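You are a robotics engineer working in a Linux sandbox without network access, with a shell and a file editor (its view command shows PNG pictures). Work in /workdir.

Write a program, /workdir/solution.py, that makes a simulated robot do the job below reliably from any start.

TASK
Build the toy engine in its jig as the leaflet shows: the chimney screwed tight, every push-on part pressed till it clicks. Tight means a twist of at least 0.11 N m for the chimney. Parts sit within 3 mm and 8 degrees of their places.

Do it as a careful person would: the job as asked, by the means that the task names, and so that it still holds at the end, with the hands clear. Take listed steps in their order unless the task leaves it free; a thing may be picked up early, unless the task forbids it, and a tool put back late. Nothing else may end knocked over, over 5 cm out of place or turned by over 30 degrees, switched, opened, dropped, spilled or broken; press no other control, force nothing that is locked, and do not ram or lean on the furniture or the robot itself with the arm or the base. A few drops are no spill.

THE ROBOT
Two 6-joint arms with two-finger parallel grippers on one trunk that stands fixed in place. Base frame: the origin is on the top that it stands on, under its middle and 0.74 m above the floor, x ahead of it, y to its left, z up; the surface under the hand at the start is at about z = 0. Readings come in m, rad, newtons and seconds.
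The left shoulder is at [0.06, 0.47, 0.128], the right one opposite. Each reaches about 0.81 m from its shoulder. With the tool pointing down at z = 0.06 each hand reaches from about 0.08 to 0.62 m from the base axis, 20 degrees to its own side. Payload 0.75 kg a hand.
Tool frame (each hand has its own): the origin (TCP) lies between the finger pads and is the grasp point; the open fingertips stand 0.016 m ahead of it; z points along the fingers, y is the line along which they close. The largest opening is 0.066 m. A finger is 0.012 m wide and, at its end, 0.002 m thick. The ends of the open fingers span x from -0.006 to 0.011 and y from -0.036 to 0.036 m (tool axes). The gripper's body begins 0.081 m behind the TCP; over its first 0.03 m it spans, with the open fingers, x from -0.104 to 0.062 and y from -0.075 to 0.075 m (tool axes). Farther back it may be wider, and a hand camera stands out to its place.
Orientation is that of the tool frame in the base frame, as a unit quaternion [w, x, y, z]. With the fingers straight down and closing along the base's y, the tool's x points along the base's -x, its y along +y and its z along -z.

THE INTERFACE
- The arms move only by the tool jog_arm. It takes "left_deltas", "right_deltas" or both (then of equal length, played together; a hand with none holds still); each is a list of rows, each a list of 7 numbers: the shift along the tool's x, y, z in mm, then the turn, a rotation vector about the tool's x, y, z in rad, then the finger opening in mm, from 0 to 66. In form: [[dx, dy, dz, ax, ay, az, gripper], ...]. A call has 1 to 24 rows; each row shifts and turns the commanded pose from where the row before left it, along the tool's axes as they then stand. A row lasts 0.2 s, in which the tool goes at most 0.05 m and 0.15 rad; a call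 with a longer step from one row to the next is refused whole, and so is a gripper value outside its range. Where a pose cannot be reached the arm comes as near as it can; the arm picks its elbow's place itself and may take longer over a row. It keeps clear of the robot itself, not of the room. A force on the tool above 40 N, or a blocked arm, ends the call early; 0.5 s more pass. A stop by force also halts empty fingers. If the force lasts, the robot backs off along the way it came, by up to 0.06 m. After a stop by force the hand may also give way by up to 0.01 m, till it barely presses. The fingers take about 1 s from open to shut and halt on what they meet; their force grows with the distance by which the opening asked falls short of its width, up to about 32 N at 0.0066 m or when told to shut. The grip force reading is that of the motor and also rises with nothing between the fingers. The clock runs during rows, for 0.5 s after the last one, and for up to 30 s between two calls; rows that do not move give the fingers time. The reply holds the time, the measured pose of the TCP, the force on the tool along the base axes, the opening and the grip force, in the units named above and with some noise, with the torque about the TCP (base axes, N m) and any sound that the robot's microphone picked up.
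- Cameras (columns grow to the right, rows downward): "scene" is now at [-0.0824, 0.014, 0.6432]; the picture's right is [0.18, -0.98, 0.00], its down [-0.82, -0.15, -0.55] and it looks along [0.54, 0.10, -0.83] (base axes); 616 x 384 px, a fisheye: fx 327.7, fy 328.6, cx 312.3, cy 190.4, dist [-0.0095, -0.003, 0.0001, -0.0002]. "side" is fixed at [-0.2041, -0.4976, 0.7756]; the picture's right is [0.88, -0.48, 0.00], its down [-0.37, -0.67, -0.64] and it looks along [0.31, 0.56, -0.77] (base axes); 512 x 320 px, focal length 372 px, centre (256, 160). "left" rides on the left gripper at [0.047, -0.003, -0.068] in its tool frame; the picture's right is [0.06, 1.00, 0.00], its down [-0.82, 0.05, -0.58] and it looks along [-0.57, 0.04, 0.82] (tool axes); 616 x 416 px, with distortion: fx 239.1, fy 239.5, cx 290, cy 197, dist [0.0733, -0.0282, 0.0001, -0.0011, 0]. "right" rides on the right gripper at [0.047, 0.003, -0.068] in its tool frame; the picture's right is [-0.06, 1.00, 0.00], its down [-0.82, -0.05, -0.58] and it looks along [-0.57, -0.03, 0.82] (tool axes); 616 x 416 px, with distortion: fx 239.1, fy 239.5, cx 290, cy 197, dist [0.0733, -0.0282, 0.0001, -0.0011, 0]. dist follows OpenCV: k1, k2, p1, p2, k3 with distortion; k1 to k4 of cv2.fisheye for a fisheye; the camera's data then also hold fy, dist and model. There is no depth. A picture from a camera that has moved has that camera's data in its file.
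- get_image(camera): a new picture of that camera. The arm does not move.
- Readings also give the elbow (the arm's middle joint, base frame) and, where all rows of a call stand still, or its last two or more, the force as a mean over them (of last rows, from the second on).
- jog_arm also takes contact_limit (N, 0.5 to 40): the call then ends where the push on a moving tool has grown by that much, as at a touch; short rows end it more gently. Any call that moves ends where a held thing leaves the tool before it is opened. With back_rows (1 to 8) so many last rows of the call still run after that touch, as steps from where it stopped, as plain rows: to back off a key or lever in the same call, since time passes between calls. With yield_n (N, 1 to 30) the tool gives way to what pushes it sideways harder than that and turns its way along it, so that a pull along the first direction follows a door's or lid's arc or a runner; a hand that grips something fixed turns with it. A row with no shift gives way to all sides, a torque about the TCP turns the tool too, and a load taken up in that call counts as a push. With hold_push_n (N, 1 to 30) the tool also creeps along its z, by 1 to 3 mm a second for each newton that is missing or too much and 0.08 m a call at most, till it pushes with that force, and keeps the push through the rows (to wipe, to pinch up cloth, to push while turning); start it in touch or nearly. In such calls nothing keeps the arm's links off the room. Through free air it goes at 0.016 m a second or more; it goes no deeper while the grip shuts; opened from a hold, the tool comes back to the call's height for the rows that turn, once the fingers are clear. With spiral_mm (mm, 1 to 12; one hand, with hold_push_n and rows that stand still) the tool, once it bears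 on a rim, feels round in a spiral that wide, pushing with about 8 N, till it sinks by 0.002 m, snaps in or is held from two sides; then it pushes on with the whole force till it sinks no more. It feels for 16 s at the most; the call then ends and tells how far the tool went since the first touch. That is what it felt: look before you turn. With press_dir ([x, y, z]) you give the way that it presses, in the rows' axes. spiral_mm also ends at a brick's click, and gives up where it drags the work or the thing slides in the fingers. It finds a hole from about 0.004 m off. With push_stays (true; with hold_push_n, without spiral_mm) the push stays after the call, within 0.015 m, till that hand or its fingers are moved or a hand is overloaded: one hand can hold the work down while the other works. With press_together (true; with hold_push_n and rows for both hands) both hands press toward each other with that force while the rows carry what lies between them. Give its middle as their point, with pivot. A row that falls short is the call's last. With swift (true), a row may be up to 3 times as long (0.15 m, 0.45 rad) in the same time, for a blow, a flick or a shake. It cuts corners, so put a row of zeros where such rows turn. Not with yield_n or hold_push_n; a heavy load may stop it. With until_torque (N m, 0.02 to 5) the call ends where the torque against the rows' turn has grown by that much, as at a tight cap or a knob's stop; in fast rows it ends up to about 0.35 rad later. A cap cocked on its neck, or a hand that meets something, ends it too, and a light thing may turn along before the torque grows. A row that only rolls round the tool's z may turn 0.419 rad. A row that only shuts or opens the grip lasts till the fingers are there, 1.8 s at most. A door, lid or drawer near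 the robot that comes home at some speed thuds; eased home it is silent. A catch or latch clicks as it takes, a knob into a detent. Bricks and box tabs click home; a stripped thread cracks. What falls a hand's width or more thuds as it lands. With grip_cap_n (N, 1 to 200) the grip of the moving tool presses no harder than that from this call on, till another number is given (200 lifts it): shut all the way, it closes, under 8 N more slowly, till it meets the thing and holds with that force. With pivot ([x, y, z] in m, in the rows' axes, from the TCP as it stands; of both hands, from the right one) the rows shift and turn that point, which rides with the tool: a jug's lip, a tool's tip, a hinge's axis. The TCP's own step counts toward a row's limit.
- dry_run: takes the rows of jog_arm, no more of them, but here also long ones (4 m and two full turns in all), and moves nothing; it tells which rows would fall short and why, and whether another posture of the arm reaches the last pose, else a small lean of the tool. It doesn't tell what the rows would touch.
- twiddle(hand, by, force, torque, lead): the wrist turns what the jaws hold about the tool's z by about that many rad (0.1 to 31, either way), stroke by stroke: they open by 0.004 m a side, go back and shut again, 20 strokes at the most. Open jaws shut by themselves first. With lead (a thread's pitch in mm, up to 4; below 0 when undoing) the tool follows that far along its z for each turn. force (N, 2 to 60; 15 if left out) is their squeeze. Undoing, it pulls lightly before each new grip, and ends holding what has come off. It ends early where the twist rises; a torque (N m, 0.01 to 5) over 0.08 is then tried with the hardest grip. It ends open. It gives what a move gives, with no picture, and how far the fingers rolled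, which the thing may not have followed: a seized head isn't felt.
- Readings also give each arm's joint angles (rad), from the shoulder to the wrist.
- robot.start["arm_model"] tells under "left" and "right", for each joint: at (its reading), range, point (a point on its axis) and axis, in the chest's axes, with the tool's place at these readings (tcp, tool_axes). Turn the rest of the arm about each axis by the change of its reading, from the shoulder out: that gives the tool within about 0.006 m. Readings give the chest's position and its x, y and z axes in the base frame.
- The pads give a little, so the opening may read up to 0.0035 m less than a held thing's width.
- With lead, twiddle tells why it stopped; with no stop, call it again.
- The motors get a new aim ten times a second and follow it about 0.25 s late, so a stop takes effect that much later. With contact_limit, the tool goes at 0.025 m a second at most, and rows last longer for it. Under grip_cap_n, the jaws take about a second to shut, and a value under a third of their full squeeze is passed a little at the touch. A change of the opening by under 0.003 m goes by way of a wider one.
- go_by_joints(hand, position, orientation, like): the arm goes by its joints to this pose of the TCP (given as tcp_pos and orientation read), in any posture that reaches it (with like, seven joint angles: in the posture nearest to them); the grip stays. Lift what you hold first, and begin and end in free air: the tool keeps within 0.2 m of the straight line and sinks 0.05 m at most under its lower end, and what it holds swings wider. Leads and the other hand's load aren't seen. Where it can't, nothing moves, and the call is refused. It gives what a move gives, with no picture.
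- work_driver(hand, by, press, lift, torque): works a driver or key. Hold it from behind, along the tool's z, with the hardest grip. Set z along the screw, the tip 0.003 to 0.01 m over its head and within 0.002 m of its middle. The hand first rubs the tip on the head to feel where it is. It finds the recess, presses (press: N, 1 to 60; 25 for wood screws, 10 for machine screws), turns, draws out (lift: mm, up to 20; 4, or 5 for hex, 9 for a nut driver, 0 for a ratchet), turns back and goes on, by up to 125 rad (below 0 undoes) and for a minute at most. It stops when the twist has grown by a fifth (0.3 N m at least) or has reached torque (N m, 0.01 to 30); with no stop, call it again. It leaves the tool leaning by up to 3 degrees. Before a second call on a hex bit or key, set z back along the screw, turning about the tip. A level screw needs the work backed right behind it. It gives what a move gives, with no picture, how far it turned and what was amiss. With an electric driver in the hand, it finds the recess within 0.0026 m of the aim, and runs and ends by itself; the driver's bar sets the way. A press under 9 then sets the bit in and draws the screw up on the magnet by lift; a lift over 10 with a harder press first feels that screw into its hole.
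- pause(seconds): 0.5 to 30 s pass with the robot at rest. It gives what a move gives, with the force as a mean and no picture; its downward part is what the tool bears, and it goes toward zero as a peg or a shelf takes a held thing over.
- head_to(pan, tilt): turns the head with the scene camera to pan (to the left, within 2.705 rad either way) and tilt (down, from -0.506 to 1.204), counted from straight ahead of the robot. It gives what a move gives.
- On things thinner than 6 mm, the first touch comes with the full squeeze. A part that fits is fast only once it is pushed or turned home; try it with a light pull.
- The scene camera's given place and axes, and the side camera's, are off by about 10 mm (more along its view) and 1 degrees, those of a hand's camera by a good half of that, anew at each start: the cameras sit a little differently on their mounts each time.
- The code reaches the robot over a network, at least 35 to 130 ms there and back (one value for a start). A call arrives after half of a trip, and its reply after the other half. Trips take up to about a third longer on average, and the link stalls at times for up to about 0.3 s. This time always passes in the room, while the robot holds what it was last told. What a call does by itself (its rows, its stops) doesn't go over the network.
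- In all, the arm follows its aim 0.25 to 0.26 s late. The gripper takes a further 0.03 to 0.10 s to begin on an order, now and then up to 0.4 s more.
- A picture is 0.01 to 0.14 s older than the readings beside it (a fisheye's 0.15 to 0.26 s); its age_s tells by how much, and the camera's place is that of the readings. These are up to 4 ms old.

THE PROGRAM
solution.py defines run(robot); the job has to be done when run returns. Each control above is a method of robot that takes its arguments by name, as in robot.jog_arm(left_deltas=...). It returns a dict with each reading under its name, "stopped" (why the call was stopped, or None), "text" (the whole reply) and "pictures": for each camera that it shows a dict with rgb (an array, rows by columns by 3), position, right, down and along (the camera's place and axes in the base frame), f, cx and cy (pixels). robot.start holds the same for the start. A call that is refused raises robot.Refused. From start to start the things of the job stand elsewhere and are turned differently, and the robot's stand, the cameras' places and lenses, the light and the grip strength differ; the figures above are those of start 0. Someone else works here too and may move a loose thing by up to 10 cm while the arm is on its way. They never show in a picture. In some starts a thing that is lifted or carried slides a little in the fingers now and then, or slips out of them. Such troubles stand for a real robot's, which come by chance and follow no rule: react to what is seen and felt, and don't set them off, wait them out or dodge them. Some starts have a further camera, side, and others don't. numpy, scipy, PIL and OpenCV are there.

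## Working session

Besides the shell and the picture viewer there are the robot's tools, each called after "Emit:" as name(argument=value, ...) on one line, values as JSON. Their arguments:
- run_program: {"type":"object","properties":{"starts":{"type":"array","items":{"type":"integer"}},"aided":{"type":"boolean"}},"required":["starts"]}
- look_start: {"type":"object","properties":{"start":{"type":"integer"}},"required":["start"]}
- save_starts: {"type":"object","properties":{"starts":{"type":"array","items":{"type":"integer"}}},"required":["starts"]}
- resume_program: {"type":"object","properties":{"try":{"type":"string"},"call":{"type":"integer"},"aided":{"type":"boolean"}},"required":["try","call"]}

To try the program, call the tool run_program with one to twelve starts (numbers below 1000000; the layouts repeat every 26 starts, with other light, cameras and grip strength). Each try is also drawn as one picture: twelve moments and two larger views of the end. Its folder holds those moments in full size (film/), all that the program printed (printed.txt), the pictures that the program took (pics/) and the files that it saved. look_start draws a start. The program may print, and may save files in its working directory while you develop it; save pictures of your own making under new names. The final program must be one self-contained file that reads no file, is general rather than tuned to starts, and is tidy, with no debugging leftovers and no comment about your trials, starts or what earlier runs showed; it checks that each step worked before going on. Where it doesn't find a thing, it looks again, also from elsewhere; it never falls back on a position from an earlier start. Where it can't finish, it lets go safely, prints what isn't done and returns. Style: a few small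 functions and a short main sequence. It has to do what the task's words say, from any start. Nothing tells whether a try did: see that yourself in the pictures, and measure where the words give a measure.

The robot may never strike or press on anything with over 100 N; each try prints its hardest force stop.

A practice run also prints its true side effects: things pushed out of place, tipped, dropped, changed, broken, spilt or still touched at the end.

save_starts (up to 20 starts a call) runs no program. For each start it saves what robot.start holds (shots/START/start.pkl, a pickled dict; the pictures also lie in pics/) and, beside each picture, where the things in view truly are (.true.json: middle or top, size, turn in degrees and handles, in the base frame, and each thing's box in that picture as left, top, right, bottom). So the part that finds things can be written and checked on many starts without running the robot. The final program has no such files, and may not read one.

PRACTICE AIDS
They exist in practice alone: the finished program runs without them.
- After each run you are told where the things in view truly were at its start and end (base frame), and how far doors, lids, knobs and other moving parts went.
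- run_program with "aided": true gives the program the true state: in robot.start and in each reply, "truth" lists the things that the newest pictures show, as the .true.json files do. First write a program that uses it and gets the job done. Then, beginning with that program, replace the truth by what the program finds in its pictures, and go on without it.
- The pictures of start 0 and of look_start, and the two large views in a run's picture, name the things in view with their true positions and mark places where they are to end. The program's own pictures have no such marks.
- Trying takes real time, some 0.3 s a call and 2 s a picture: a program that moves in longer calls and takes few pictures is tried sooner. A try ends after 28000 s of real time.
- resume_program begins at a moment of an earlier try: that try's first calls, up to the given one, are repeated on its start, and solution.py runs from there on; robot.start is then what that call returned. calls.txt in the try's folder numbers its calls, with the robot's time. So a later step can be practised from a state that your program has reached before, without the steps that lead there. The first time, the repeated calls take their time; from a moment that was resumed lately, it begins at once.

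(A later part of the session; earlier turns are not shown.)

```bash
cd /workdir && cat src/a_geometry.py src/b_parts.py
```

```text
from collections import defaultdict, namedtuple
from contextlib import suppress
from functools import cache
from itertools import chain, islice, product

import cv2
import numpy as np
from scipy.ndimage import distance_transform_edt
from scipy.spatial import ConvexHull
from scipy.spatial.transform import Rotation

DEG = np.pi / 180
X, Y, Z = np.eye(3)


class Trouble(Exception):
    """A step did not work."""


# ---------------------------------------------------------------- poses (4 x 4, mm and rad)

def pose(shift=(0, 0, 0), turn=(0, 0, 0)):
    T = np.eye(4)
    T[:3, :3] = cv2.Rodrigues(np.array(turn, float))[0]
    T[:3, 3] = shift
    return T


def flat(x, y, z=0.0, yaw=0.0):
    return pose((x, y, z), (0, 0, yaw))


def raised(T, height):
    return flat(0, 0, height) @ T


def framed(metres, x, y, z):
    """The pose of a frame that the robot gives by its origin and axes."""
    return pose(np.array(metres) * 1000, Rotation.from_matrix(np.c_[x, y, z]).as_rotvec())


def step(six):
    return pose(six[:3], six[3:])


def unstep(T):
    return np.r_[T[:3, 3], Rotation.from_matrix(T[:3, :3]).as_rotvec()]


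def inv(T):
    return np.linalg.inv(T)


def gap(A, B):
    """The shift and turn, along the outer axes, that take pose A to pose B."""
    return np.r_[B[:3, 3] - A[:3, 3], Rotation.from_matrix(B[:3, :3] @ A[:3, :3].T).as_rotvec()]


def between(A, B, mm, rad):
    """Evenly spaced poses on the straight way from A to B, no farther apart than this."""
    way = gap(A, B)
    count = int(np.ceil(max(norm(way[:3]) / mm, norm(way[3:]) / rad, 1e-9)))
    return [pose(share * way[:3]) @ turned(A, share * way[3:]) for share in np.arange(1, count + 1) / count]


def carry(T, points):
    return np.asarray(points) @ T[:3, :3].T + T[:3, 3]


def yaw_of(T):
    return np.arctan2(T[1, 0], T[0, 0])


def tilt_of(T):
    return np.arccos(np.clip(T[2, 2], -1, 1))


def turned(T, turn):
    """The pose turned about its own origin, by a rotation vector along the outer axes."""
    return pose(T[:3, 3], turn) @ pose(-T[:3, 3]) @ T


def norm(v):
    return np.linalg.norm(v, axis=-1)


def unit(v):
    return v / (norm(v)[..., None] + 1e-12)


def best_first(pairs):
    return sorted(pairs, key=lambda pair: -pair[0])


def adjoint(T):
    """Takes a small step in the frame T to the same step in the frame that T is given in."""
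    R = T[:3, :3]
    return np.block([[R, np.cross(T[:3, 3], R.T).T], [np.zeros((3, 3)), R]])


def spread(mm, degrees):
    """Covariance of a small step with these deviations along and about the three axes."""
    return np.diag(np.r_[np.broadcast_to(mm, 3), np.broadcast_to(degrees, 3) * DEG] ** 2)


# ---------------------------------------------------------------- shapes: unions of convex solids

def box(colour, x, y, z):
    return colour, np.array([(a, b, c) for a in x for b in y for c in z], float)


def prism(colour, axis, outline, ends):
    """A convex outline in the other two axes, drawn out along the given one."""
    return colour, np.array([np.insert(np.array(p, float), axis, e) for e in ends for p in outline])


def lathe(colour, axis, middle, *rings, sides=32):
    """A convex solid of revolution from rings given as (radius, place along the axis)."""
    turn = np.arange(sides) * 2 * np.pi / sides
    circle = np.c_[np.cos(turn), np.sin(turn)]
    return colour, np.vstack([np.insert(middle + r * circle, axis, at, axis=1) for r, at in rings])


def mirrored(axis, *solids):
    flip = 1 - 2 * np.eye(3)[axis]
    return [*solids, *[(colour, points * flip) for colour, points in solids]]


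class Shape:
    """Convex solids, with sample points along the edges that may show in a picture."""

    def __init__(self, solids, pitch=1.5):
        self.pieces, self.solids, rows, first = solids, [], [], 0
        for colour, points in solids:
            hull = ConvexHull(points)
            middle = (points.min(0) + points.max(0)) / 2
            planes = np.unique(hull.equations.round(5), axis=0)
            self.solids.append((colour, planes, middle, norm(points - middle).max()))
            for i, (corners, beside) in enumerate(zip(hull.simplices, hull.neighbors)):
                for k, j in enumerate(beside):
                    faces = hull.equations[[i, j], :3]
                    if j > i and faces[0] @ faces[1] < 0.9999:
                        a, b = corners[k - 1], corners[k - 2]
                        count = max(1, round(norm(points[a] - points[b]) / pitch))
                        rows += [(first + a, first + b, (n + 0.5) / count, *faces.ravel()) for n in range(count)]
            first += len(points)
        rows = np.array(rows)
        self.corners = np.vstack([points for _, points in solids])
        self.ends, self.share = rows[:, :2].astype(int), rows[:, 2:3]
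        a, b = self.corners[self.ends.T]
        self.points, self.along = a + self.share * (b - a), unit(b - a)
        self.faces = rows[:, 3:].reshape(-1, 2, 3)
        self.sharp = (self.faces[:, 0] * self.faces[:, 1]).sum(1) < np.cos(33 * DEG)

    def facing(self, eye):
        """Indices of the samples on creases that face the eye, or on the outline seen from it."""
        front = (np.einsum('nfk,nk->nf', self.faces, eye - self.points) > 0).sum(1)
        return np.flatnonzero((front == 1) | ((front == 2) & self.sharp))


def cast(things, rays):
    """Range, colour and normal of what each ray from the camera meets first among (shape, pose) things."""
    reach, colours, normals = np.full(len(rays), 1e4), np.zeros((len(rays), 3)), np.zeros((len(rays), 3))
    for shape, T in things:
        eye, local = inv(T)[:3, 3], rays @ T[:3, :3]
        for colour, planes, middle, radius in shape.solids:
            near = np.flatnonzero(norm(middle - eye) ** 2 - np.maximum(local @ (middle - eye), 0) ** 2 < radius ** 2)
            if len(near):
                slope = local[near] @ planes[:, :3].T
                t = -(planes[:, :3] @ eye + planes[:, 3]) / np.where(slope == 0, 1e-12, slope)
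                entries = np.where(slope < 0, t, -1e9)
                entry = entries.max(1)
                hit = (entry > 0) & (entry < np.where(slope >= 0, t, 1e9).min(1)) & (entry < reach[near])
                reach[near[hit]], colours[near[hit]] = entry[hit], colour
                normals[near[hit]] = planes[entries[hit].argmax(1), :3] @ T[:3, :3].T
    return reach, colours, normals


def clearance(points, things, far=30.0):
    """How far each point lies outside all (shape, pose) things, up to far."""
    least = np.full(points.shape[:-1], far)
    for shape, T in things:
        local = carry(inv(T), points)
        near = ((local > shape.corners.min(0) - far) & (local < shape.corners.max(0) + far)).all(-1)
        for _, planes, _, _ in shape.solids if near.any() else ():
            least[near] = np.minimum(least[near], (local[near] @ planes[:, :3].T + planes[:, 3]).max(1))
    return least


# ---------------------------------------------------------------- the things (x to the engine's front, z up)

TABLE, WOOD, WHITE, STEEL = (105, 138, 168), (222, 200, 135), (235, 232, 230), (145, 145, 145)
GREY, BLACK, DARK, SHADED = (115, 115, 115), (55, 55, 58), (30, 30, 30), (100, 80, 20)
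RED, GREEN, BLUE, YELLOW, BRASS = (215, 55, 55), (55, 145, 70), (35, 70, 150), (235, 190, 50), (190, 150, 50)


def bevelled(colour, x, y, z, bevel):
    """A box with all its edges cut off."""
    corners = box(colour, x, y, z)[1]
    inward = bevel * np.sign(corners.mean(0) - corners)
    return colour, np.vstack([corners + inward * (1 - axis) for axis in np.eye(3)])


def hole(colour, radius):
    """How a hole in a part's underside looks."""
    return lathe(colour, 2, (0, 0), (radius, -0.02), (radius, 1), sides=16)


def jig():
    def wall(inner, outer):
        return [(inner, 5.3), (outer, 5.3), (outer, 30.7), (inner + 1.9, 30.7), (inner, 27.1)]
    return [box(WOOD, (-109.7, 109.7), (-41.7, 41.7), (0, 5.3)), box(WOOD, (-85.6, 85.6), (-18.7, 18.7), (5.3, 21.4)),
            prism(RED, 2, [(96.5, -9.1), (96.5, 9.1), (107.7, 0)], (5.3, 5.4)),
            prism(WOOD, 1, wall(85.6, 94), (-27, 27)), *mirrored(1, prism(WOOD, 1, wall(85.6, 94) * np.array([-1, 1]), (5, 27))),
            *mirrored(0, *mirrored(1, prism(WOOD, 0, wall(20.6, 27), (72, 85.6)),
                                   lathe(STEEL, 2, (101.9, 34), (3.6, 5.3), (3.6, 5.9), sides=16)))]


def rack():
    return [box(WOOD, (-84.7, 84.7), (-33.8, 33.8), (0, 4.2)),
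            *mirrored(0, lathe(STEEL, 2, (77.9, 0), (3.6, 4.2), (3.6, 5), sides=16))]


def chassis():
    ends = [-82.6, *[axle + side for axle in (-40, 4, 48) for side in (-2.5, 2.5)], 82.6]
    flanks = [prism(GREY, 1, [(a, 5), (b, 5), (b, 14.9), (b - 2.6 * (b < 82), 19.9), (a + 2.6 * (a > -82), 19.9), (a, 14.9)],
                    (17.6, 20)) for a, b in zip(ends[::2], ends[1::2])]
    return [box(GREY, (-85, 82.6), (-20, 20), (0, 2.4)), box(GREY, (-85, -82.6), (-20, 20), (2.4, 19.9)),
            box(RED, (82.6, 85), (-20, 20), (0, 19.9)), box(GREY, (-98, -95), (-3, 3), (4.8, 10.8)),
            box(GREY, (-80, -54), (-10, 10), (2.4, 8.3)), box(GREY, (-53.5, -51.8), (-9, 9), (2.4, 12.5)),
            box(GREY, (-82.5, -80.6), (-9, 9), (2.4, 15.9)), box(GREY, (-25.4, -23.7), (-6.5, 6.5), (2.4, 23)),
            box(RED, (30.3, 31.7), (-6.5, 6.5), (22, 23)), box(BLACK, (30.3, 31.7), (-6.5, 6.5), (2.4, 22)),
            box(BRASS, (28.4, 30.3), (-3.5, 3.5), (13.9, 20.5)),
            *[box(GREY, x, (-7.5, 7.5), (2.4, 10.8)) for x in ((-18.6, -12.2), (18.1, 24.5))],
            *[box(GREY, x, (-10.5, 10.5), (2.4, 12.3)) for x in ((52.3, 53.8), (77.6, 79.1))],
            *mirrored(1, *flanks, box(GREY, (-82.6, 82.6), (17.6, 20), (2.4, 5)),
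                      box(GREY, (-80, -74.5), (10.6, 12.6), (2.4, 17.5)), box(GREY, (56.7, 74.7), (11.9, 13.4), (2.4, 12.3)),
                      *[box(GREY, x, (7.6, 9.8), (2.4, 19.6)) for x in ((-18.6, -12.2), (18.1, 24.5))])]


def wheelset(colour):
    return [lathe(STEEL, 1, (0, 0), (2, -21.3), (2, 21.3), sides=12),
            *mirrored(1, lathe(colour, 1, (0, 0), (17.3, 22.5), (17.3, 28.4)), lathe(colour, 1, (0, 0), (18.9, 21.3), (18.9, 22.5)))]


def motor():
    outline = [(a * y, 7.5 + b * z) for y, z in ((9.6, 2.3), (6.5, 7.4)) for a in (-1, 1) for b in (-1, 1)]
    return [prism(RED, 0, outline, (-23, -18.8)), prism(STEEL, 0, outline, (-18.8, 1.6)),
            lathe(WHITE, 0, (0, 7.5), (2.6, 9.5), (2.6, 24), sides=16), *mirrored(1, box(BRASS, (-23, -20), (2.5, 4.7), (14, 15)))]


def footplate():
    def pad(back, front, half):
        return RED, np.vstack([box(RED, (back + d, front - d), (d - half, half - d), [z])[1] for z, d in ((16.6, 0), (21.9, 1.4))])
    return [box(RED, (-84.8, 84.8), (-28.9, 28.9), (14.6, 16.6)), *mirrored(1, box(RED, (-84.8, 84.8), (17.8, 20), (4.5, 14.6))),
            *mirrored(0, *mirrored(1, box(RED, (77, 82), (14, 17), (0, 4.5)))),
            pad(-81.2, -64.1, 19.8), pad(-54.7, -23.1, 21.7), lathe(RED, 2, (55.8, 0), (3.2, 16.6), (3.2, 58), sides=16),
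            lathe(STEEL, 2, (55.8, 0), (2.9, 58), (2.9, 68.5), sides=16),
            lathe(RED, 2, (-2, 0), (2.4, 16.6), (2.4, 23.8), sides=16), lathe(RED, 2, (78.3, 0), (2.1, 16.6), (2.1, 21.7), sides=16)]


def boiler():
    return [lathe(GREEN, 0, (0, 22.8), (18, -44), (18, 17.5)), lathe(BLACK, 0, (0, 22.8), (18, 17.5), (18, 43.3)),
            box(GREEN, (-44, 43), (-11.7, 11.7), (0, 10.3)),
            *[lathe(BRASS, 0, (0, 22.8), (18.2, x - 1), (18.2, x + 1)) for x in (-39.1, -20.2, 8.7)],
            lathe(GREEN, 2, (-7.2, 0), (9.5, 30), (9.5, 41.8)), lathe(GREEN, 2, (-7.2, 0), (2.7, 41.8), (2.7, 48.7), sides=16),
            lathe(BLACK, 2, (28.7, 0), (9.8, 30), (9.8, 41.8)), lathe(DARK, 2, (28.7, 0), (3.7, 41), (3.7, 41.82), sides=16),
            lathe(GREY, 0, (0, 22.8), (13.5, 43), (13.5, 44))]


def cab():
    return [*[wall for z in ((0, 22.7), (37, 43.8)) for wall in (*mirrored(0, box(BLUE, (16.6, 19), (-25, 25), z)),
                                                                 *mirrored(1, box(BLUE, (-16.6, 16.6), (22.6, 25), z)))],
            *mirrored(0, *mirrored(1, box(BLUE, (16.6, 19), (17.1, 25), (22.7, 37)), box(BLUE, (12.1, 16.6), (22.6, 25), (22.7, 37))))]


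def roof():
    arch = [(27.5 * s, 14.3 - 5.7 * s * s) for s in np.linspace(-1, 1, 11)]
    return [prism(WHITE, 0, [(-27.5, 6.3), (27.5, 6.3), *arch], (-20.5, 20.5)), box(WHITE, (-15, 15), (-20.5, 20.5), (0, 6.3))]


def post():
    pole = np.vstack([lathe(GREY, 2, (x, 0), (24, z), sides=16)[1] for x, z in ((0, 90), (-80, 420))])
    return [lathe(GREY, 2, (0, 0), (54, 0), (54, 50), sides=16), lathe(GREY, 2, (0, 0), (32, 50), (32, 100), sides=16), (GREY, pole)]


def finger():
    tip, root = box(DARK, (-2.8, 7.3), (0.1, 1.3), [16])[1], box(DARK, (-12.4, 18.3), (0.1, 26), [-40])[1]
    return [(DARK, np.vstack([tip, root])), box(DARK, (-14, 19), (0, 60), (-65, -38))]


SHAPES = {name: Shape(solids) for name, solids in {
    'jig': jig(), 'rack': rack(), 'chassis': chassis(), 'motor': motor(), 'footplate': footplate(), 'boiler': boiler(),
    'cab': cab(), 'roof': roof(), 'wheelset': wheelset(RED),
    'geared wheelset': [*wheelset(BLACK), lathe(WHITE, 1, (0, 0), (5.1, -2.9), (5.1, 2.9), sides=16)],
    'weight': [bevelled(STEEL, (-11, 11), (-11, 11), (0, 22), 0.5)],
    'cell': [lathe(GREEN, 0, (0, 7), (7, -25), (7, 13)), lathe(STEEL, 0, (0, 7), (7, 13), (7, 23.8))],
    'chimney': [lathe(BLACK, 2, (0, 0), (9.3, 0), (9.3, 2), (7.6, 4)), lathe(BLACK, 2, (0, 0), (7.6, 4), (7.6, 15)), hole(DARK, 3),
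                lathe(BLACK, 2, (0, 0), (7.6, 15), (11.5, 22), (11.5, 28.9)), lathe(DARK, 2, (0, 0), (8, 28), (8, 28.92))],
    'dome': [lathe(YELLOW, 2, (0, 0), (9.4, 0), (9.4, 10.8), (8, 14.9), (5, 17.2), (0.5, 18)), hole(SHADED, 3.1)],
    'headlamp': [bevelled(WHITE, (-5.4, 5.4), (-7.2, 7.2), (0, 18), 0.4), lathe(YELLOW, 0, (0, 11.2), (4.3, 5.2), (4.3, 6.3), sides=16),
                 hole(STEEL, 2.5)],
    'bunker': [*mirrored(0, box(YELLOW, (9.1, 11.4), (-23, 23), (0, 23.7))), box(DARK, (-9.1, 9.1), (-20.6, 20.6), (16, 21.2)),
               *mirrored(1, box(YELLOW, (-9.1, 9.1), (20.6, 23), (0, 23.7)))],
    'leaflet': [prism(WHITE, 0, [(-96.5, 0), (37.5, 265), (96.5, 0)], (-210, 210))],
    'post': post(),
    'shoulder': [lathe(DARK, 2, (0, 0), (88, 0), (80, 115), (65, 180), sides=16), lathe(DARK, 2, (0, 0), (113, 0), (113, 4), sides=16)],
    'finger': finger(), 'other finger': mirrored(1, *finger())[2:]}.items()}


def alone(name, T=np.eye(4)):
    return [(SHAPES[name], T)]


def placed(group, T):
    return [(shape, T @ inside) for shape, inside in group]


def fingers(gap_mm):
    return alone('finger', flat(0, gap_mm / 2)) + alone('other finger', flat(0, -gap_mm / 2))


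# The leaflet's steps. seat: the part's place (x, z) in the chassis; hold: where the fingertips lie on it (x, z);
# entry: how high over its seat it may first touch; hover: how high it is lined up;
# leans: by how many degrees the hand may lean to the front as it puts the part on, the best first.
Part = namedtuple('Part', 'name seat hold width entry hover leans clicks', defaults=(False,))
BED, DECK, RACK = 21.4, 32, 26
WORKS = [Part('chassis', (0, 0), (-6, 4), 40, 10, 25, (0, 10, 20, 28, -10)),
         Part('geared wheelset', (-40, 7.7), (0, -10), 57, 31, 46, (0,)),
         Part('wheelset', (4, 7.7), (0, -10), 57, 31, 46, (0,)),
         Part('wheelset', (48, 7.7), (0, -10), 57, 31, 46, (0,)),
         Part('motor', (-56.5, 8.3), (-9, 4.5), 19.5, 10, 28, (0, 12)),
         Part('weight', (65.7, 2.4), (0, 13), 22, 11, 34, (0, -12)),
         Part('cell', (2.8, 10.8), (0, 3.5), 14, 13, 28, (0, 10, 18), True)]
BODY = [Part('footplate', (0, DECK - 16.6), (-18, 11), 58, 7, 22, (0, 10, 20, -8), True),
        Part('boiler', (27.1, DECK), (21, 15), 36, 53, 64, (0, 10)),
        Part('chimney', (55.8, DECK + 41.8), (0, 8), 20, 11, 24, (0,)),
        Part('dome', (19.9, DECK + 41.8), (0, 2.5), 19, 8, 22, (0,), True),
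        Part('headlamp', (78.3, DECK), (2, 3), 14, 7, 30, (20,), True),
        Part('bunker', (-72.6, DECK), (0, 6), 46, 7, 22, (12, 20), True),
        Part('cab', (-38.9, DECK), (0, 20), 50, 7, 50, (6, 16), True),
        Part('roof', (-38.9, DECK + 38.4), (0, 3.5), 55, 7, 22, (6, 16), True)]
SLOTS = dict(zip(WORKS[1:4], (0, -52, 52)))


def middle_of(name):
    corners = SHAPES[name].corners
    return (corners.min(0) + corners.max(0)) / 2


def size_of(name):
    return norm(SHAPES[name].corners - middle_of(name)).max()


@cache
def twins(name):
    """The turns that bring a part onto itself."""
    spin = np.arange(0, 360, 6)[:, None] * DEG
    turns = {'cell': spin * X, 'chimney': spin * Z, 'dome': spin * Z,
             'weight': Rotation.create_group('O').as_rotvec()}.get(name, spin[::60] * Z)
    if 'wheelset' in name:
        turns = np.vstack([spin * Y, np.pi * (np.cos(spin / 2) * X + np.sin(spin / 2) * Z)])
    if name in ('bunker', 'cab', 'roof'):
        turns = spin[::30] * Z
    return np.array([pose(middle_of(name), turn) @ pose(-middle_of(name)) for turn in turns])


@cache
def rests(name):
    """The poses in which a part can lie on the table at the origin, the upright one first."""
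    ups = {'chassis': [Y, -Y, -Z], 'geared wheelset': [Y], 'wheelset': [Y], 'motor': [-Z, X, Y + 0.3 * Z, -Y + 0.3 * Z],
           'footplate': [Y - Z / 2, -Y - Z / 2, X / 3 - Z], 'boiler': [X, -X, *[side * Y + z * Z for side in (1, -1) for z in (-0.6, 0.3)]],
           'chimney': [Y + Z / 10, -Z], 'dome': [Y, -Z], 'headlamp': [X, -X, Y, -Y, -Z], 'bunker': [X, Y, -Z],
           'cab': [X, Y, -Z], 'roof': [-Z]}.get(name, [])
    turns = [pose(turn=Rotation.align_vectors([Z], [up])[0].as_rotvec()) for up in [Z, *ups]]
    return [pose(-carry(T, middle_of(name)) * (1, 1, 0) - carry(T, SHAPES[name].corners)[:, 2].min() * Z) @ T for T in turns]
```

```bash
cd /workdir && cat src/g_work.py
```

```text
# ---------------------------------------------------------------- picking up and putting down

# A way to take hold of a part: the part's pose, the tool's pose in its frame, its width between the fingers,
# and whether it can be put on like that.
Grasp = namedtuple('Grasp', 'part tool width final')
JAWS = np.array(list(product((-2, 2.3, 6.5), np.arange(-60, 60.1), range(-8, 17, 4))))


def final_tool(part, lean):
    """The tool's pose in the part's frame as it puts the part on; the chimney is held on the wrist's axis."""
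    (x, z), facing = part.hold, np.pi * (part in BODY)
    tool = pose((x, 0, z + abs(lean) / 15), lean * DEG * Y) @ flat(0, 0, 0, facing) @ FINGERS_DOWN @ inv(PAD)
    return tool @ flat(PAD[0, 3] * (part.name == 'chimney'), 0)


def final_grasps(bench, arm, part, where):
    """(merit, grasp) for holding the part so that it can go straight on."""
    for (rank, lean), T in product(enumerate(part.leans), where @ twins(part.name)):
        tool, seat = final_tool(part, lean), bench.engine @ seat_of(part)
        turn = gap(seat @ tool, T @ tool)[3:]
        if tilt_of(T @ tool @ FINGERS_DOWN) < 35 * DEG and abs(T[2, 1]) < 0.35:
            strain = arm.strain([raised(seat @ tool, max(part.hover + 8, 55))])[0]
            yield 25 - 2 * rank - strain - 6 * norm(turn[:2]) - 30 * abs(T[2, 1]) - abs(turn[2]), Grasp(T, tool, part.width, True)


def other_grasps(part, where):
    """(merit, grasp) for holding the part anyhow, to stand it elsewhere: the more from its top the better."""
    where = max(where @ twins(part.name), key=lambda T: T[2, 2] - 2 * abs(T[2, 1]))
    points = SHAPES[part.name].points
    middle, lowest = carry(where, np.minimum(middle_of(part.name), points.mean(0))), carry(where, points)[:, 2].min()
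    lines = [(0, np.cos(a), np.sin(a)) for a in np.arange(0, 180, 12) * DEG] if part.name == 'boiler' else np.eye(3)
    for line, side, lean, aside in product(lines @ where[:3, :3].T, (1, -1), (0, -15, 15, -30, 30, -39, 44), (0, -0.35, 0.35)):
        across, down = side * line, unit(line * line[2] - Z)
        if abs(across[2]) < 0.62:
            T = framed(middle / 1000, np.cross(across, down), across, down) @ pose(aside * size_of(part.name) * X, -lean * DEG * Y)
            tool = inv(where) @ T @ flat(0, 0, min(10, (middle[2] - lowest - 3 - abs(lean) / 12) / -T[2, 2])) @ inv(PAD)
            inside = JAWS[clearance(carry(tool, JAWS), alone(part.name), 1) < 0.5, 1]
            if len(inside) and np.ptp(inside) < 59:
                slant = tilt_of(tool @ FINGERS_DOWN) / DEG
                tool = tool @ flat(0, (inside.min() + inside.max()) / 2)
                yield -abs(lean) / 10 - slant / 10 - max(slant - 40, 0) / 2 - 30 * abs(aside), Grasp(where, tool, np.ptp(inside), False)


def cramp(bench, arm, T, opening, part):
    """How awkward it is for the hand to come to this pose along its fingers."""
    poses = [T, T @ flat(0, 0, -35), T @ flat(0, 0, -70), raised(T, 50)]
    return arm.strain(poses).max() + max(10 - bench.room(arm, poses, min(opening, 66), part).min(), 0) ** 2 / 2


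def hover_over(bench, arm, part):
    """Brings the open hand before the part, for the best grasp that the arm can take."""
    def drawbacks(T, width):
        failures = sum(np.exp(-norm(gap(T, before) / (6, 6, 6, 0.5, 0.5, 0.5)) ** 2) for before in bench.tried)
        return cramp(bench, arm, T, width + 12, part) + 25 * failures

    grasps = [*final_grasps(bench, arm, part, bench.loose[part]), *other_grasps(part, bench.loose[part])]
    grasps = best_first((merit - drawbacks(grasp.part @ grasp.tool, grasp.width), grasp) for merit, grasp in grasps)
    for merit, grasp in [pair for pair in grasps if pair[0] > -120][:12]:
        T, arm.opening = grasp.part @ grasp.tool, min(grasp.width + 12, 66)
        way = bench.plan(arm, T @ flat(0, 0, -70), [flat(x, y, -2) @ T for x, y in ((4, 4), (4, -4), (-4, -4), (-4, 4))])
        say('grasp', merit, grasp.final, grasp.width, six(grasp.tool @ FINGERS_DOWN), way and [T[:3, 3].round() for T in way])
        if way:
            arm.go(*way)
            bench.loose[part] = grasp.part
            return grasp
    raise Trouble('the hand cannot get at it')


def see_loose(bench, view, part, mm):
    """Sets the loose part's pose from a picture; tells whether it shows there."""
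    where, tilt = bench.loose[part], 2 * mm if part in bench.fallen else 0.4
    doubt = doubt_at(where, pose(centre_of(part, where)), (mm, mm, 1 + tilt / 3), (tilt, tilt, mm))
    fit = Fit(view, alone(part.name), inv(view.pose) @ where, doubt, seen_from(view, bench.others(part)))
    bench.loose[part] = view.pose @ fit.pose
    say('see', part.name, fit.quality, fit.count, six(inv(where) @ bench.loose[part]))
    return fit.quality > SHOWS


def reach_for(bench, arm, part):
    """Follows the part to where it now lies, till the hand stands before it; gives the grasp."""
    for _ in range(5):
        if part not in bench.loose:
            search_for(bench, arm, part)
        grasp, view = hover_over(bench, arm, part), arm.look()
        if part not in SLOTS and part not in bench.fallen:
            score, T = explain(bench, [view], part, grasp.part)[0]
            if score > 0.08:
                bench.loose[part] = min(T @ twins(part.name), key=lambda T: norm(gap(grasp.part, T)[3:]))
        seen = see_loose(bench, view, part, 3)
        shift, turn = norm(gap(grasp.part, bench.loose[part]).reshape(2, 3))
        if not seen or shift > 20:
            bench.lose(part, bench.loose[part])
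        elif shift < 10 and turn < 8 * DEG:
            return grasp
    raise Trouble('it is not where it seemed to be')


def pick(bench, arm, part):
    """Picks the part up; tells whether it is held so that it can go on."""
    grasp = reach_for(bench, arm, part)
    bench.tried.append(bench.loose[part] @ grasp.tool)
    depth = min(-carry(inv(grasp.tool @ PAD), SHAPES[part.name].corners)[:, 2].min(), 32)
    for back in (depth + 8, 0):
        T = bench.loose[part] @ grasp.tool
        arm.go(T @ flat(0, 0, -back - 2), pace=10)
        arm.ease(T @ flat(0, 0, -back), (1, 1, 1))
        if back and not see_loose(bench, arm.look(), part, 1.5):
            raise Trouble('it has been moved')
    shift = gap(inv(grasp.tool), inv(arm.tool) @ bench.loose[part])[:3]
    arm.grip(0)
    say('gripped', arm.gap, shift)
    if not -4.5 < arm.gap - grasp.width < 3:
        raise Trouble('the fingers missed it')
    del bench.loose[part], bench.tried[-1]
    arm.held = pose(shift * (1, 0, 1)) @ inv(grasp.tool)
    arm.go(raised(arm.tool, 30), pace=8)
    see_held(bench, arm, arm.look(), 1.5)
    return grasp.final


def see_held(bench, arm, view, slack):
    """Sets the held part's pose in the hand from a picture; it may have slid by about slack mm, or by much more."""
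    fits = []
    for mm in (slack, 5):
        doubt = doubt_at(arm.held, PAD, (mm, 0.4, mm), (0.4, 1.5 * mm, 0.4))
        fits.append(Fit(view, alone(bench.todo[0].name), inv(arm.mount) @ arm.held, doubt, seen_from(view, bench.others()), mm > 0.5))
        if fits[0].quality > 0.6:
            break
    fit = fits[-1] if fits[-1].quality > fits[0].quality + 0.08 else fits[0]
    say('held', [round(fit.quality, 2) for fit in fits], six(inv(arm.held) @ arm.mount @ fit.pose))
    if fit.quality < SHOWS:
        raise Trouble('it does not show in the hand')
    arm.held = arm.mount @ fit.pose


def let_go(arm, wider=4.5):
    """Opens by so many mm, and draws the fingers up along their faces."""
    arm.relax()
    arm.held = None
    arm.grip(arm.gap + wider)
    start = arm.tool
    up = unit(Z - start[:3, 1] * start[2, 1])
    arm.go(pose(18 * up) @ start, pace=4, free=False)
    arm.go(pose(40 * up) @ start, pace=6)
    arm.opening = min(arm.gap + 16, 66)
    arm.go(pose(40 * up + 15 * Z) @ start, pace=12)


def ways_to_stand(arm, part):
    """(merit, pose) for the held part at the origin: as near to upright as the hand's slant allows."""
    held = max(arm.held @ twins(part.name), key=lambda T: -T[2, 2])
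    slant, corners = tilt_of(FINGERS_DOWN @ held), SHAPES[part.name].corners
    axis = unit(np.cross(inv(held)[:3, 2], -Z))
    for left, yaw in product({max(slant - most * DEG, 0) for most in (38, 44, 60, 75)}, (0, -25, 25, -90, 90, 180)):
        T = flat(0, 0, 0, yaw * DEG) @ pose(turn=left * axis)
        T = raised(T, -carry(T, corners)[:, 2].min())
        drop = max(8 - carry(T @ inv(held), HAND)[:, 2].min(), 0)
        heading = (T @ twins(part.name))[:, 0, 0].max()
        yield 8 * heading - left / DEG / 4 - drop / 2, raised(T, drop), held


def put_aside(bench, arm, part):
    """Stands the held part on a free spot of the table where it is easy to take hold of."""
    corners, side, spots = SHAPES[part.name].points[::15], 1 if part in BODY else -1, []
    for (merit, T, held), x, y in product(ways_to_stand(arm, part), range(130, 300, 30), range(-120, 160, 30)):
        where = bench.jig @ flat(side * x, y) @ T
        points = carry(where, corners)
        inside = -(points[:, :2] @ bench.table[:, :2].T + bench.table[:, 2]).max()
        crowding = 30 - min(clearance(points, bench.others()).min(), inside - 15)
        spots.append((merit - crowding - arm.strain([where @ inv(held)])[0] - norm(gap(arm.tool, where)[:2]) / 100, where))
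    spots = [(merit - cramp(bench, arm, where @ inv(held), arm.gap + 5, part)
              - min(cramp(bench, arm, flat(*where[:2, 3], 0, yaw_of(bench.jig)) @ rests(part.name)[0] @ final_tool(part, lean),
                          part.width + 12, part) for lean in part.leans[:2]), where) for merit, where in best_first(spots)[:250]]
    for merit, where in best_first(spots)[:12]:
        way = bench.plan(arm, raised(where @ inv(held), 25), [where @ inv(held), raised(where @ inv(held), 55)])
        say('spot', merit, six(where), bool(way))
        if way:
            arm.held = held
            arm.go(*way)
            see_held(bench, arm, arm.look(), 1)
            arm.go(raised(where @ inv(arm.held), 8), pace=5)
            arm.go(raised(where @ inv(arm.held), 1), pace=3)
            if carry(where, corners)[:, 2].min() < 4:
                arm.push(3)
            bench.lose(part, flat(*centre_of(part, where)[:2], 0, yaw_of(where)) @ rests(part.name)[0])
            if tilt_of(where) < 3 * DEG:
                bench.loose[part] = bench.fallen.pop(part)
            return let_go(arm)
    raise Trouble('there is no free spot for it')


# ---------------------------------------------------------------- putting the parts on

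def see_engine(bench, view, mm, hidden_by):
    """Sets the engine's pose, as this hand finds it, from a picture."""
    group = bench.built + alone('jig', flat(0, 0, -BED))
    fit = Fit(view, group, inv(view.pose) @ bench.engine, doubt_at(bench.engine, view.pose, mm, 0.25), seen_from(view, hidden_by), mm > 1)
    say('engine', fit.quality, fit.count, np.sqrt(np.diag(fit.doubt))[:3], six(inv(bench.engine) @ view.pose @ fit.pose))
    if fit.quality > 0.35:
        bench.engine = view.pose @ fit.pose


def sight(bench, arm, part, mm):
    view = arm.look()
    see_held(bench, arm, view, mm / 1.5)
    see_engine(bench, view, mm, alone(part.name, arm.tool @ arm.held))


def over_seat(bench, arm, part, height, x=0, y=0):
    """The tool's pose that holds the part so far from its seat."""
    return bench.engine @ seat_of(part) @ flat(x, y, height) @ inv(arm.held)


def off_seat(bench, part, T):
    """The shift (mm) and turn (degrees) of a part at T from its seat."""
    return unstep(inv(bench.engine @ seat_of(part)) @ T) / (1, 1, 1, DEG, DEG, DEG)


def line_up(bench, arm, part):
    """Brings the part over its seat, looking first from beside it, where it hides less of the engine."""
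    aside = 32 * np.sign(bench.jig[:2, 1] @ bench.jig[:2, 3])
    bench.travel(arm, over_seat(bench, arm, part, part.hover + 8, y=aside + 10 * np.sign(aside)))
    arm.go(over_seat(bench, arm, part, part.hover, y=aside), pace=5)
    sight(bench, arm, part, 2)
    arm.go(over_seat(bench, arm, part, part.hover), pace=6)
    arm.ease(over_seat(bench, arm, part, part.hover), (1, 1, 3))
    sight(bench, arm, part, 0.7)
    for height in np.arange(part.hover - 8, part.entry + 3, -8):
        arm.go(over_seat(bench, arm, part, height), pace=4)


def check_hold(bench, arm, part):
    """The fingers have to clear the engine when the part is home."""
    points = [carry(T, shape.points) for shape, T in placed(fingers(part.width), seat_of(part) @ inv(arm.held))]
    say('hold', clearance(np.vstack(points), bench.built + alone('jig', flat(0, 0, -BED))).min())
    if clearance(np.vstack(points), bench.built + alone('jig', flat(0, 0, -BED))).min() < 0.2:
        raise Trouble('it has slid in the fingers')


def aim_at_seat(bench, arm, part, x=0, y=0):
    """Brings the part to just above where it may first touch."""
    arm.ease(over_seat(bench, arm, part, part.entry + 3, x, y))
    sight(bench, arm, part, 0.6)
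    check_hold(bench, arm, part)
    arm.ease(over_seat(bench, arm, part, part.entry, x, y))
    say('entry', off_seat(bench, part, arm.tool @ arm.held))


def lower(bench, arm, part, x, y):
    """Lowers the part onto its seat and presses it, harder and harder while it goes in."""
    def left():
        return off_seat(bench, part, arm.tool @ arm.held)[2]

    joints = bench.loose_joints()
    for height in (part.entry - 2.5, *np.arange(part.entry - 5, -1, -7)):
        arm.go(over_seat(bench, arm, part, height, x, y), pace=3, free=False)
        say('down', height, off_seat(bench, part, arm.tool @ arm.held))
        if left() > height + 7:
            break
    for force in (4, 8, 12, 16, 20):
        if bench.loose_joints() < joints:
            break
        arm.push(force)
        say('push', force, off_seat(bench, part, arm.tool @ arm.held), arm.reply.get(arm.side + '_mean force'))
        home = not part.clicks and left() < (5.5 if part.name == 'chimney' else 1.2)
        if force > 4 and (home or left() > part.entry - 3):
            break
    arm.relax()


def insert(bench, arm, part):
    """Tries till the part is home, each time lifting it and aiming a little elsewhere."""
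    snaps = arm.snaps
    for x, y in ((0, 0), (0, 0), (0.8, 0), (-0.8, 0), (0, 0.8), (0, -0.8)):
        aim_at_seat(bench, arm, part, x, y)
        if part.name == 'roof':  # it drops in by itself, and is pressed afterwards
            return arm.go(over_seat(bench, arm, part, 4.5), pace=3, free=False)
        lower(bench, arm, part, x, y)
        if part.clicks and arm.snaps > snaps:
            return
        sight(bench, arm, part, 1.2)
        off = off_seat(bench, part, arm.tool @ arm.held)
        say('relaxed', off)
        if not part.clicks and norm(off[:2]) < 2.6 and off[2] < (7 if part.name == 'chimney' else 3.2):
            return
        arm.go(raised(arm.tool, part.entry + 8 - off[2]), pace=4, free=False)
    raise Trouble('it does not go in')


def press_lightly(bench, arm, part):
    """Presses the roof with the shut fingertips, no harder than it takes to click: more would loosen the cab."""
    top = raised(bench.engine @ seat_of(part) @ final_tool(part, 0), SHAPES[part.name].corners[:, 2].max() - part.hold[1])
    snaps = arm.snaps
    arm.grip(0)
    arm.go(raised(top, 20), pace=8)
    arm.ease(raised(top, 5), (1, 1, 1))
    arm.go(raised(top, 3), pace=2, free=False)
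    for _ in range(26):
        if arm.snaps == snaps:
            arm.send([arm.aim + arm.torques(0.7) / STIFFNESS] * 3)
            say('tip', gap(top, arm.tool)[:3], arm.reply.get(arm.side + '_mean force'))
    arm.relax()
    arm.go(raised(top, 40), pace=6, free=False)
    arm.grip(66)


def press_again(bench, arm, part, lean):
    """Takes hold of a part where it sits, and presses it till it clicks."""
    arm.opening, joints = min(part.width + 14, 66), bench.loose_joints()
    tool = seat_of(part) @ final_tool(part, lean)
    bench.travel(arm, bench.engine @ tool @ flat(0, 0, -80))
    see_engine(bench, arm.look(), 2, alone(part.name, bench.engine @ seat_of(part)) * (part in bench.todo))
    arm.go(bench.engine @ tool @ flat(0, 0, -3), pace=6)
    arm.ease(bench.engine @ tool @ flat(0, 0, -1))
    arm.grip(0)
    for force in (4, 8, 12, 16):
        if bench.loose_joints() == joints:
            arm.push(force)
            say('again', force, gap(bench.engine @ tool, arm.tool)[:3], arm.reply.get(arm.side + '_mean force'))
    arm.relax()
    arm.grip(part.width + 14)
    arm.go(arm.tool @ flat(0, 0, -80), pace=6, free=False)


def screw_down(bench, arm, part):
    """Turns the chimney that stands on its stud, stroke by stroke, till it is tight."""
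    roll, place = np.eye(6)[5], (bench.engine @ seat_of(part))[:3, 3]
    x, y, _ = unit(place * (1, 1, 0)) + unit((place - arm.pivots[0]) * (1, 1, 0))
    arm.held, enough = None, 0.22
    for stroke in range(24):
        arm.grip(40)
        start = flat(*place + (part.hold[1] + 21 - min(0.3 * stroke, 4)) * Z, np.arctan2(y, x) + 70 * DEG) @ FINGERS_DOWN
        arm.go(start)
        arm.ease(start, (0.7, 0.7, 2))
        arm.grip(0)
        if abs(arm.gap - part.width) > 4.5:
            raise Trouble('the fingers missed it')
        arm.push(4)
        aim = arm.aim
        free = arm.send([aim + roll * angle for angle in np.arange(0.06, 2.1, 0.06)], until_torque=0.12)
        say('stroke', stroke, free, arm.gap, gap(start, arm.tool)[:3], arm.twist)
        twists = [0, 0]
        while not free and len(twists) < 25:
            arm.send([arm.aim + 0.03 * roll] * 2)
            twists.append(arm.twist)
            if min(twists[-2:]) > enough:
                say(np.array(twists))
                arm.push(8)
                return let_go(arm, 14)
        enough = enough if free else max(enough - 0.03, 0.16)
    raise Trouble('it does not get tight')


def sits(bench, arm, part, height=0):
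    """Looks whether the part, let go, sits in its place, or about so high over it."""
    view = arm.look()
    see_engine(bench, view, 1.2, alone(part.name, bench.engine @ seat_of(part)))
    expected = raised(bench.engine @ seat_of(part), height)
    fit = Fit(view, alone(part.name), inv(view.pose) @ expected, spread((1.5, 1.5, 2), 1.5), seen_from(view, bench.others(part)))
    shift, turn = norm(gap(expected, view.pose @ fit.pose).reshape(2, 3))
    say('SEAT', part.name, fit.quality, off_seat(bench, part, view.pose @ fit.pose))
    return fit.quality > 0.38 and shift < 2.6 + 2 * height and turn < 6 * DEG
```

```bash
cd /workdir && cat src/h_main.py src/d_arm.py
```

```text
def get_clear(bench, arm, part):
    """After a trouble: rises, and stands the part aside if it is still in the hand."""
    if arm.held is None or arm.gap < 5:
        bench.lose(part, bench.loose.get(part, flat(*(arm.tool @ PAD)[:2, 3]) @ rests(part.name)[0]))
        return let_go(arm)
    arm.go(raised(arm.tool, 30), pace=5, free=False)
    with suppress(Trouble):
        see_held(bench, arm, arm.look(), 2)
    put_aside(bench, arm, part)


def clear_away(bench, arm):
    """Sets down what the hand still holds, on a free spot or else where it is, and parks the hand."""
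    if arm.held is not None:
        with suppress(Trouble):
            get_clear(bench, arm, bench.todo[0])
    if arm.held is not None:
        with suppress(Trouble):
            arm.send(arm.route([raised(arm.tool, 18 - arm.tool[2, 3])], 4) or [], contact_limit=6)
            let_go(arm)
    with suppress(Trouble):
        bench.park(arm)


def take(bench, arm, part):
    """Picks the part up, first righting or shifting it where it lies awkwardly."""
    for _ in range(4):
        if pick(bench, arm, part):
            return
        put_aside(bench, arm, part)
    raise Trouble('it lies awkwardly')


def landed(bench, arm, part):
    """Whether a part that was lost over its seat has come to sit there."""
    seat = bench.engine @ seat_of(part)
    return (part not in bench.loose and norm(gap(bench.fallen[part], seat)[:2]) < 40
            and bench.visit(arm, [raised(seat @ final_tool(part, lean), 55) for lean in part.leans])
            and sits(bench, arm, part, 2.5 * (part.name == 'chimney')))


def fasten(bench, arm, part, clicked):
    """Screws or presses the part that is in its place, and checks it by its twist, its click or its looks."""
    if part.name == 'chimney':
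        return screw_down(bench, arm, part)
    if arm.opening == 0:
        let_go(arm, 11 if part in BODY else 4.5)
    if part.name == 'roof' and not clicked():
        press_lightly(bench, arm, part)
    elif part.clicks and not clicked():
        press_again(bench, arm, part, part.leans[0])
    if not (clicked() if part.clicks else sits(bench, arm, part)):
        bench.loose[part] = bench.engine @ seat_of(part)
        raise Trouble('it does not sit right')


def put_on(bench, part):
    """Does one step of the leaflet with the arm on that end of the jig, beginning again after a trouble."""
    def clicked():
        return part.clicks and arm.snaps > snaps

    arm = bench.work_with(front=part in BODY)
    snaps = arm.snaps
    for attempt in range(8):
        try:
            if attempt and not clicked():
                get_clear(bench, arm, part)
            if not (attempt and (clicked() or landed(bench, arm, part))):
                take(bench, arm, part)
                line_up(bench, arm, part)
                insert(bench, arm, part)
            return fasten(bench, arm, part, clicked)
        except Trouble as trouble:
            print(f'{part.name}: {trouble}')
            say('TROUBLE', part.name, trouble, six(arm.tool), arm.gap)
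    raise Trouble(f'the {part.name} could not be put on')


def mend(bench):
    """After a pop: presses the parts that carry others once more, from behind and so under the roof's eaves."""
    for part, lean in ((BODY[6]._replace(hold=(-13, 8)), -40), (BODY[0]._replace(hold=(-10, 11)), 0)):
        if bench.loose_joints() > 0 and all(part.name != other.name for other in bench.todo):
            with suppress(Trouble):
                press_again(bench, bench.work_with(front=False), part, lean)


def get_ready(bench):
    """Finds the jig and what stands round it, and calibrates both arms on the jig."""
    bench.find_jig()
    bench.find_fixtures()
    first_guess, sightings = bench.jig, []
    for arm in bench.arms:
        learn_arm(bench, arm, first_guess, sightings)
        bench.park(arm)
    bench.find_table()
    bench.find_fixtures()
    bench.survey()


def run(robot):
    bench = Bench(robot)
    try:
        get_ready(bench)
        for part in list(bench.todo):
            checkpoint(bench)
            put_on(bench, part)
            bench.built += alone(part.name, seat_of(part))
            bench.todo.remove(part)
            mend(bench)
        print('A push-on part has come loose.' if bench.loose_joints() > 0 else 'The engine is built.')
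    except Trouble as trouble:
        print(f'Stopped: {trouble}. Not put on:', ', '.join(part.name for part in bench.todo))
    for arm in bench.arms:
        clear_away(bench, arm)


# ---------------------------------------------------------------- the arms

JOINTS = [0, 1, 3, 4, 5, 6]
TRAIL = np.array([1.5, 11, 6, 2, 2.5, 2.5]) / 1000  # how far friction keeps each joint behind its aim (rad)
STIFFNESS = np.array([43, 265, 227, 10, 37, 10])  # N m / rad
MARGINS = np.array([0.1, 0.03, 0.03, 0.4, 0.1, 0.1])  # how far planned ways keep each joint from its stops (rad)
FINGERS_DOWN = pose(turn=np.pi * Y)
PAD = flat(2.3, 0, 16)  # the middle of the fingertips in the tool's frame


class Arm:
    """One arm. Its true joint angles are the read ones plus offsets; all poses asked of it are true ones."""

    def __init__(self, robot, side):
        start, model = robot.start, robot.start['arm_model'][side]
        chest = framed(start['chest position'], *start['chest axes'])
        self.robot, self.side, self.opening, self.held = robot, side, 66.0, None
        self.snaps = self.pops = 0  # how often it has heard a joint take, and come loose
        self.axes = unit(np.array(model['axis'])[JOINTS] @ chest[:3, :3].T)
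        self.pivots = carry(chest, np.array(model['point'])[JOINTS] * 1000)
        self.outward, self.elbow_room = np.sign(self.pivots[0, 1]), 40
        self.rest, self.limits = np.array(model['at'])[JOINTS], np.array(model['range'])[JOINTS]
        self.rest_tool = chest @ framed(model['tcp'], *model['tool_axes'])
        self.given_mount = inv(self.rest_tool) @ View(start['pictures'][side]).given
        self.mount, self.offsets = self.given_mount, np.zeros(6)
        self.note(start)
        self.command = pose(self.tool[:3, 3] + 6 * Z) @ FINGERS_DOWN
        self.sag, self.trail = self.joints - self.solve(self.command, self.joints), TRAIL

    def chain(self, joints):
        """The tool's pose at these joint angles, and how each joint moves it."""
        T, axes, pivots = np.eye(4), [], []
        for axis, pivot, angle in zip(self.axes, self.pivots, joints - self.rest):
            axes.append(T[:3, :3] @ axis)
            pivots.append(carry(T, pivot))
            T = T @ pose(pivot, axis * angle) @ pose(-pivot)
        T = T @ self.rest_tool
        return T, np.c_[np.cross(axes, T[:3, 3] - pivots), axes].T

    def solve(self, target, joints):
        """The joint angles near these that give the pose, or None."""
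        for _ in range(25):
            T, slopes = self.chain(joints)
            change = np.linalg.lstsq(slopes, gap(T, target), rcond=None)[0]
            joints = joints + change / max(1, abs(change).max() / 0.4)
            if abs(change).max() < 1e-4:
                return joints
        return None

    def note(self, reply):
        w, *xyz = reply[self.side + '_orientation']
        read = pose(np.array(reply[self.side + '_tcp_pos']) * 1000, Rotation.from_quat([*xyz, w]).as_rotvec())
        rough = np.array(reply[self.side + '_joint angles'])[JOINTS]
        fine = self.solve(read, rough)
        self.joints = rough if fine is None else fine
        self.gap = reply[self.side + '_finger_gap'] * 1000
        self.twist = -read[:3, 2] @ reply[self.side + '_torque']
        heard = reply['text'].partition('heard:')[2].partition('\n')[0]
        self.snaps, self.pops = self.snaps + heard.count('snap'), self.pops + heard.count('pop')
        self.reply = reply

    @property
    def tool(self):
        return self.chain(self.joints + self.offsets)[0]

    @property
    def aim(self):
        """The read joint angles at which the arm would come to rest but for friction."""
        joints = self.solve(self.command, self.joints)
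        return self.joints if joints is None else joints + self.sag

    def look(self):
        """A new picture, with the pose of the camera that took it."""
        view = View(self.robot.get_image(camera=self.side)['pictures'][self.side])
        view.joints, view.pose, view.fingers = self.joints, self.tool @ self.mount, placed(fingers(self.gap), inv(self.mount))
        view.expect([])
        return view

    def deltas(self, poses):
        return {self.side + '_deltas': [[*unstep(inv(a) @ b).tolist(), float(self.opening)] for a, b in zip(poses, poses[1:])]}

    def send(self, aims, **options):
        """Plays these aims; tells whether they ran to their end. A stop that was not asked for is a trouble."""
        poses = [self.command]
        for aim in aims:
            poses += between(poses[-1], self.chain(aim - self.sag)[0], 48, 0.145)
        for first in range(0, len(poses) - 1, 24):
            try:
                self.note(self.robot.jog_arm(**self.deltas(poses[first:first + 25]), **options))
            except self.robot.Refused as refusal:
                raise Trouble(refusal) from None
            stop = self.reply['stopped'] or 'out of reach' * ('out of reach' in self.reply['text'])
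            if stop:
                self.command = self.chain(self.joints)[0]
                if 'grew' in stop:
                    return False
                if 'left the tool' in stop:
                    self.held = None
                if "robot's body" in self.reply['text']:
                    self.back_off()
                raise Trouble(stop)
        self.command = poses[-1]
        return True

    def back_off(self):
        """Moves away from the post or its own foot, whichever is nearer."""
        away = min(((self.command[:3, 3] - foot) * (1, 1, 0) for foot in (0, self.pivots[0])), key=norm)
        poses = [self.command, pose(22 * unit(away) + 15 * Z) @ self.command]
        self.note(self.robot.jog_arm(**self.deltas(poses)))
        self.command = self.chain(self.joints)[0] if 'out of reach' in self.reply['text'] else poses[1]

    def route(self, targets, pace, margin=0):
        """Read joint angles along straight lines through these poses, or None where one is out of reach."""
        T, joints, way = self.tool, self.joints + self.offsets, []
        stops = self.limits.T * [[1], [-1]]
        bounds = (np.outer((1, -1), self.joints) - 0.15).clip(stops, stops + margin)
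        for target in targets:
            for T in between(T, target, pace, pace / 300):
                joints = self.solve(T, joints)
                if joints is None or (np.outer((1, -1), joints - self.offsets) < bounds).any():
                    return None
                way.append(joints - self.offsets)
        return way

    def heading(self, T):
        """The tool's turn about the upright, counted so that the wrist does not pass its stop."""
        swing = np.arctan2(*(T[:3, 3] - self.pivots[0])[1::-1])
        return swing + (yaw_of(T @ FINGERS_DOWN) - swing + np.pi) % (2 * np.pi) - np.pi

    def strain(self, poses):
        """What each pose costs for a nearly straight arm or wrist, or for an elbow that sticks out past the table."""
        shoulder, elbow, _, wrist = self.pivots[1:5]
        upper, fore, hand = norm(np.diff([shoulder, elbow, wrist, self.rest_tool[:3, 3]], axis=0))
        way, pointing = np.array(poses)[:, :3] @ (0, 0, -hand, 1) - shoulder, np.array(poses)[:, :3, 2]
        span, ahead = norm(way), unit(way * (1, 1, 0))
        rise = np.arcsin(way[:, 2] / span) + np.arccos(np.clip((upper ** 2 + span ** 2 - fore ** 2) / (2 * upper * span), -1, 1))
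        elbow, side = upper * (np.cos(rise)[:, None] * ahead + np.outer(np.sin(rise), Z)), np.cross(Z, ahead)
        bend = np.hypot((np.cross(side, unit(way - elbow)) * pointing).sum(1).clip(0), (side * pointing).sum(1))
        out = self.outward * elbow[:, 1] - self.elbow_room
        excess = np.maximum([(out + 35) / 5, (span + 20 - upper - fore) / 2.2, (0.45 - bend) * 15], 0)
        return np.where((out > 0) | (bend < 0.07), np.inf, (excess ** 2).sum(0))

    def allows(self, targets):
        """Whether the arm can pass through these poses without meeting the robot."""
        way = self.route(targets, 120, MARGINS)
        if way is None or len(way) > 24:
            return False
        poses = [self.command, *[self.chain(joints - self.sag)[0] for joints in way]]
        return 'would fall short' not in self.robot.dry_run(**self.deltas(poses))['text']

    def go(self, *targets, pace=35, free=True):
        """Moves through these poses, each joint's aim leading it by as much as it trails; learns that in free air."""
        way = self.route(targets, pace)
        if way is None:
            self.back_off()
            raise Trouble('out of reach')
        before = [self.joints, *way][-min(len(way) + 1, 3)]
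        moves = np.diff([self.joints, *way], axis=0)
        sense = np.clip(np.where(abs(moves) > 0.001, moves, way - self.joints) / 0.001, -1, 1)
        aims = list(way + sense * self.trail)
        self.send(aims + aims[-1:] * 2)
        if free:
            lag, moved = aims[-1] - self.joints, self.joints - before
            sense = np.sign(np.where(abs(moved) > 0.002, moved, lag))
            excess = lag - np.where(abs(moved) > 0.002, sense * self.trail, lag.clip(-self.trail, self.trail))
            self.sag = self.sag - 0.6 * excess
            self.trail = (self.trail + 0.1 * sense * excess * (pace < 10)).clip(0.5 * TRAIL, 1.6 * TRAIL)

    def ease(self, target, within=(0.5, 0.6, 1.5)):
        """Creeps to a pose nearby till it is within so many mm."""
        for attempt in range(5):
            miss = abs(gap(self.tool, target))
            if attempt > 1 and miss[:3].max() > 5:
                raise Trouble('something is in the way')
            if (miss > np.r_[within, [0.6 * DEG] * 3]).any():
                self.go(target, pace=4)

    def grip(self, opening):
        self.opening = min(opening, 66)
        self.send([self.aim] * 3)

    def torques(self, force):
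        """The joint torques that bear down with this force (N), and with none sideways."""
        return self.chain(self.joints + self.offsets)[1][2] * -force / 1000

    def push(self, force):
        """Bears down by aiming the soft joints beyond where they are."""
        aim = self.joints + self.torques(force) / STIFFNESS + self.trail * np.clip(self.torques(force), -1, 1)
        self.send([*np.linspace(self.aim, aim, 5)[1:], aim, aim])

    def relax(self):
        self.send([self.joints] * 3)
```

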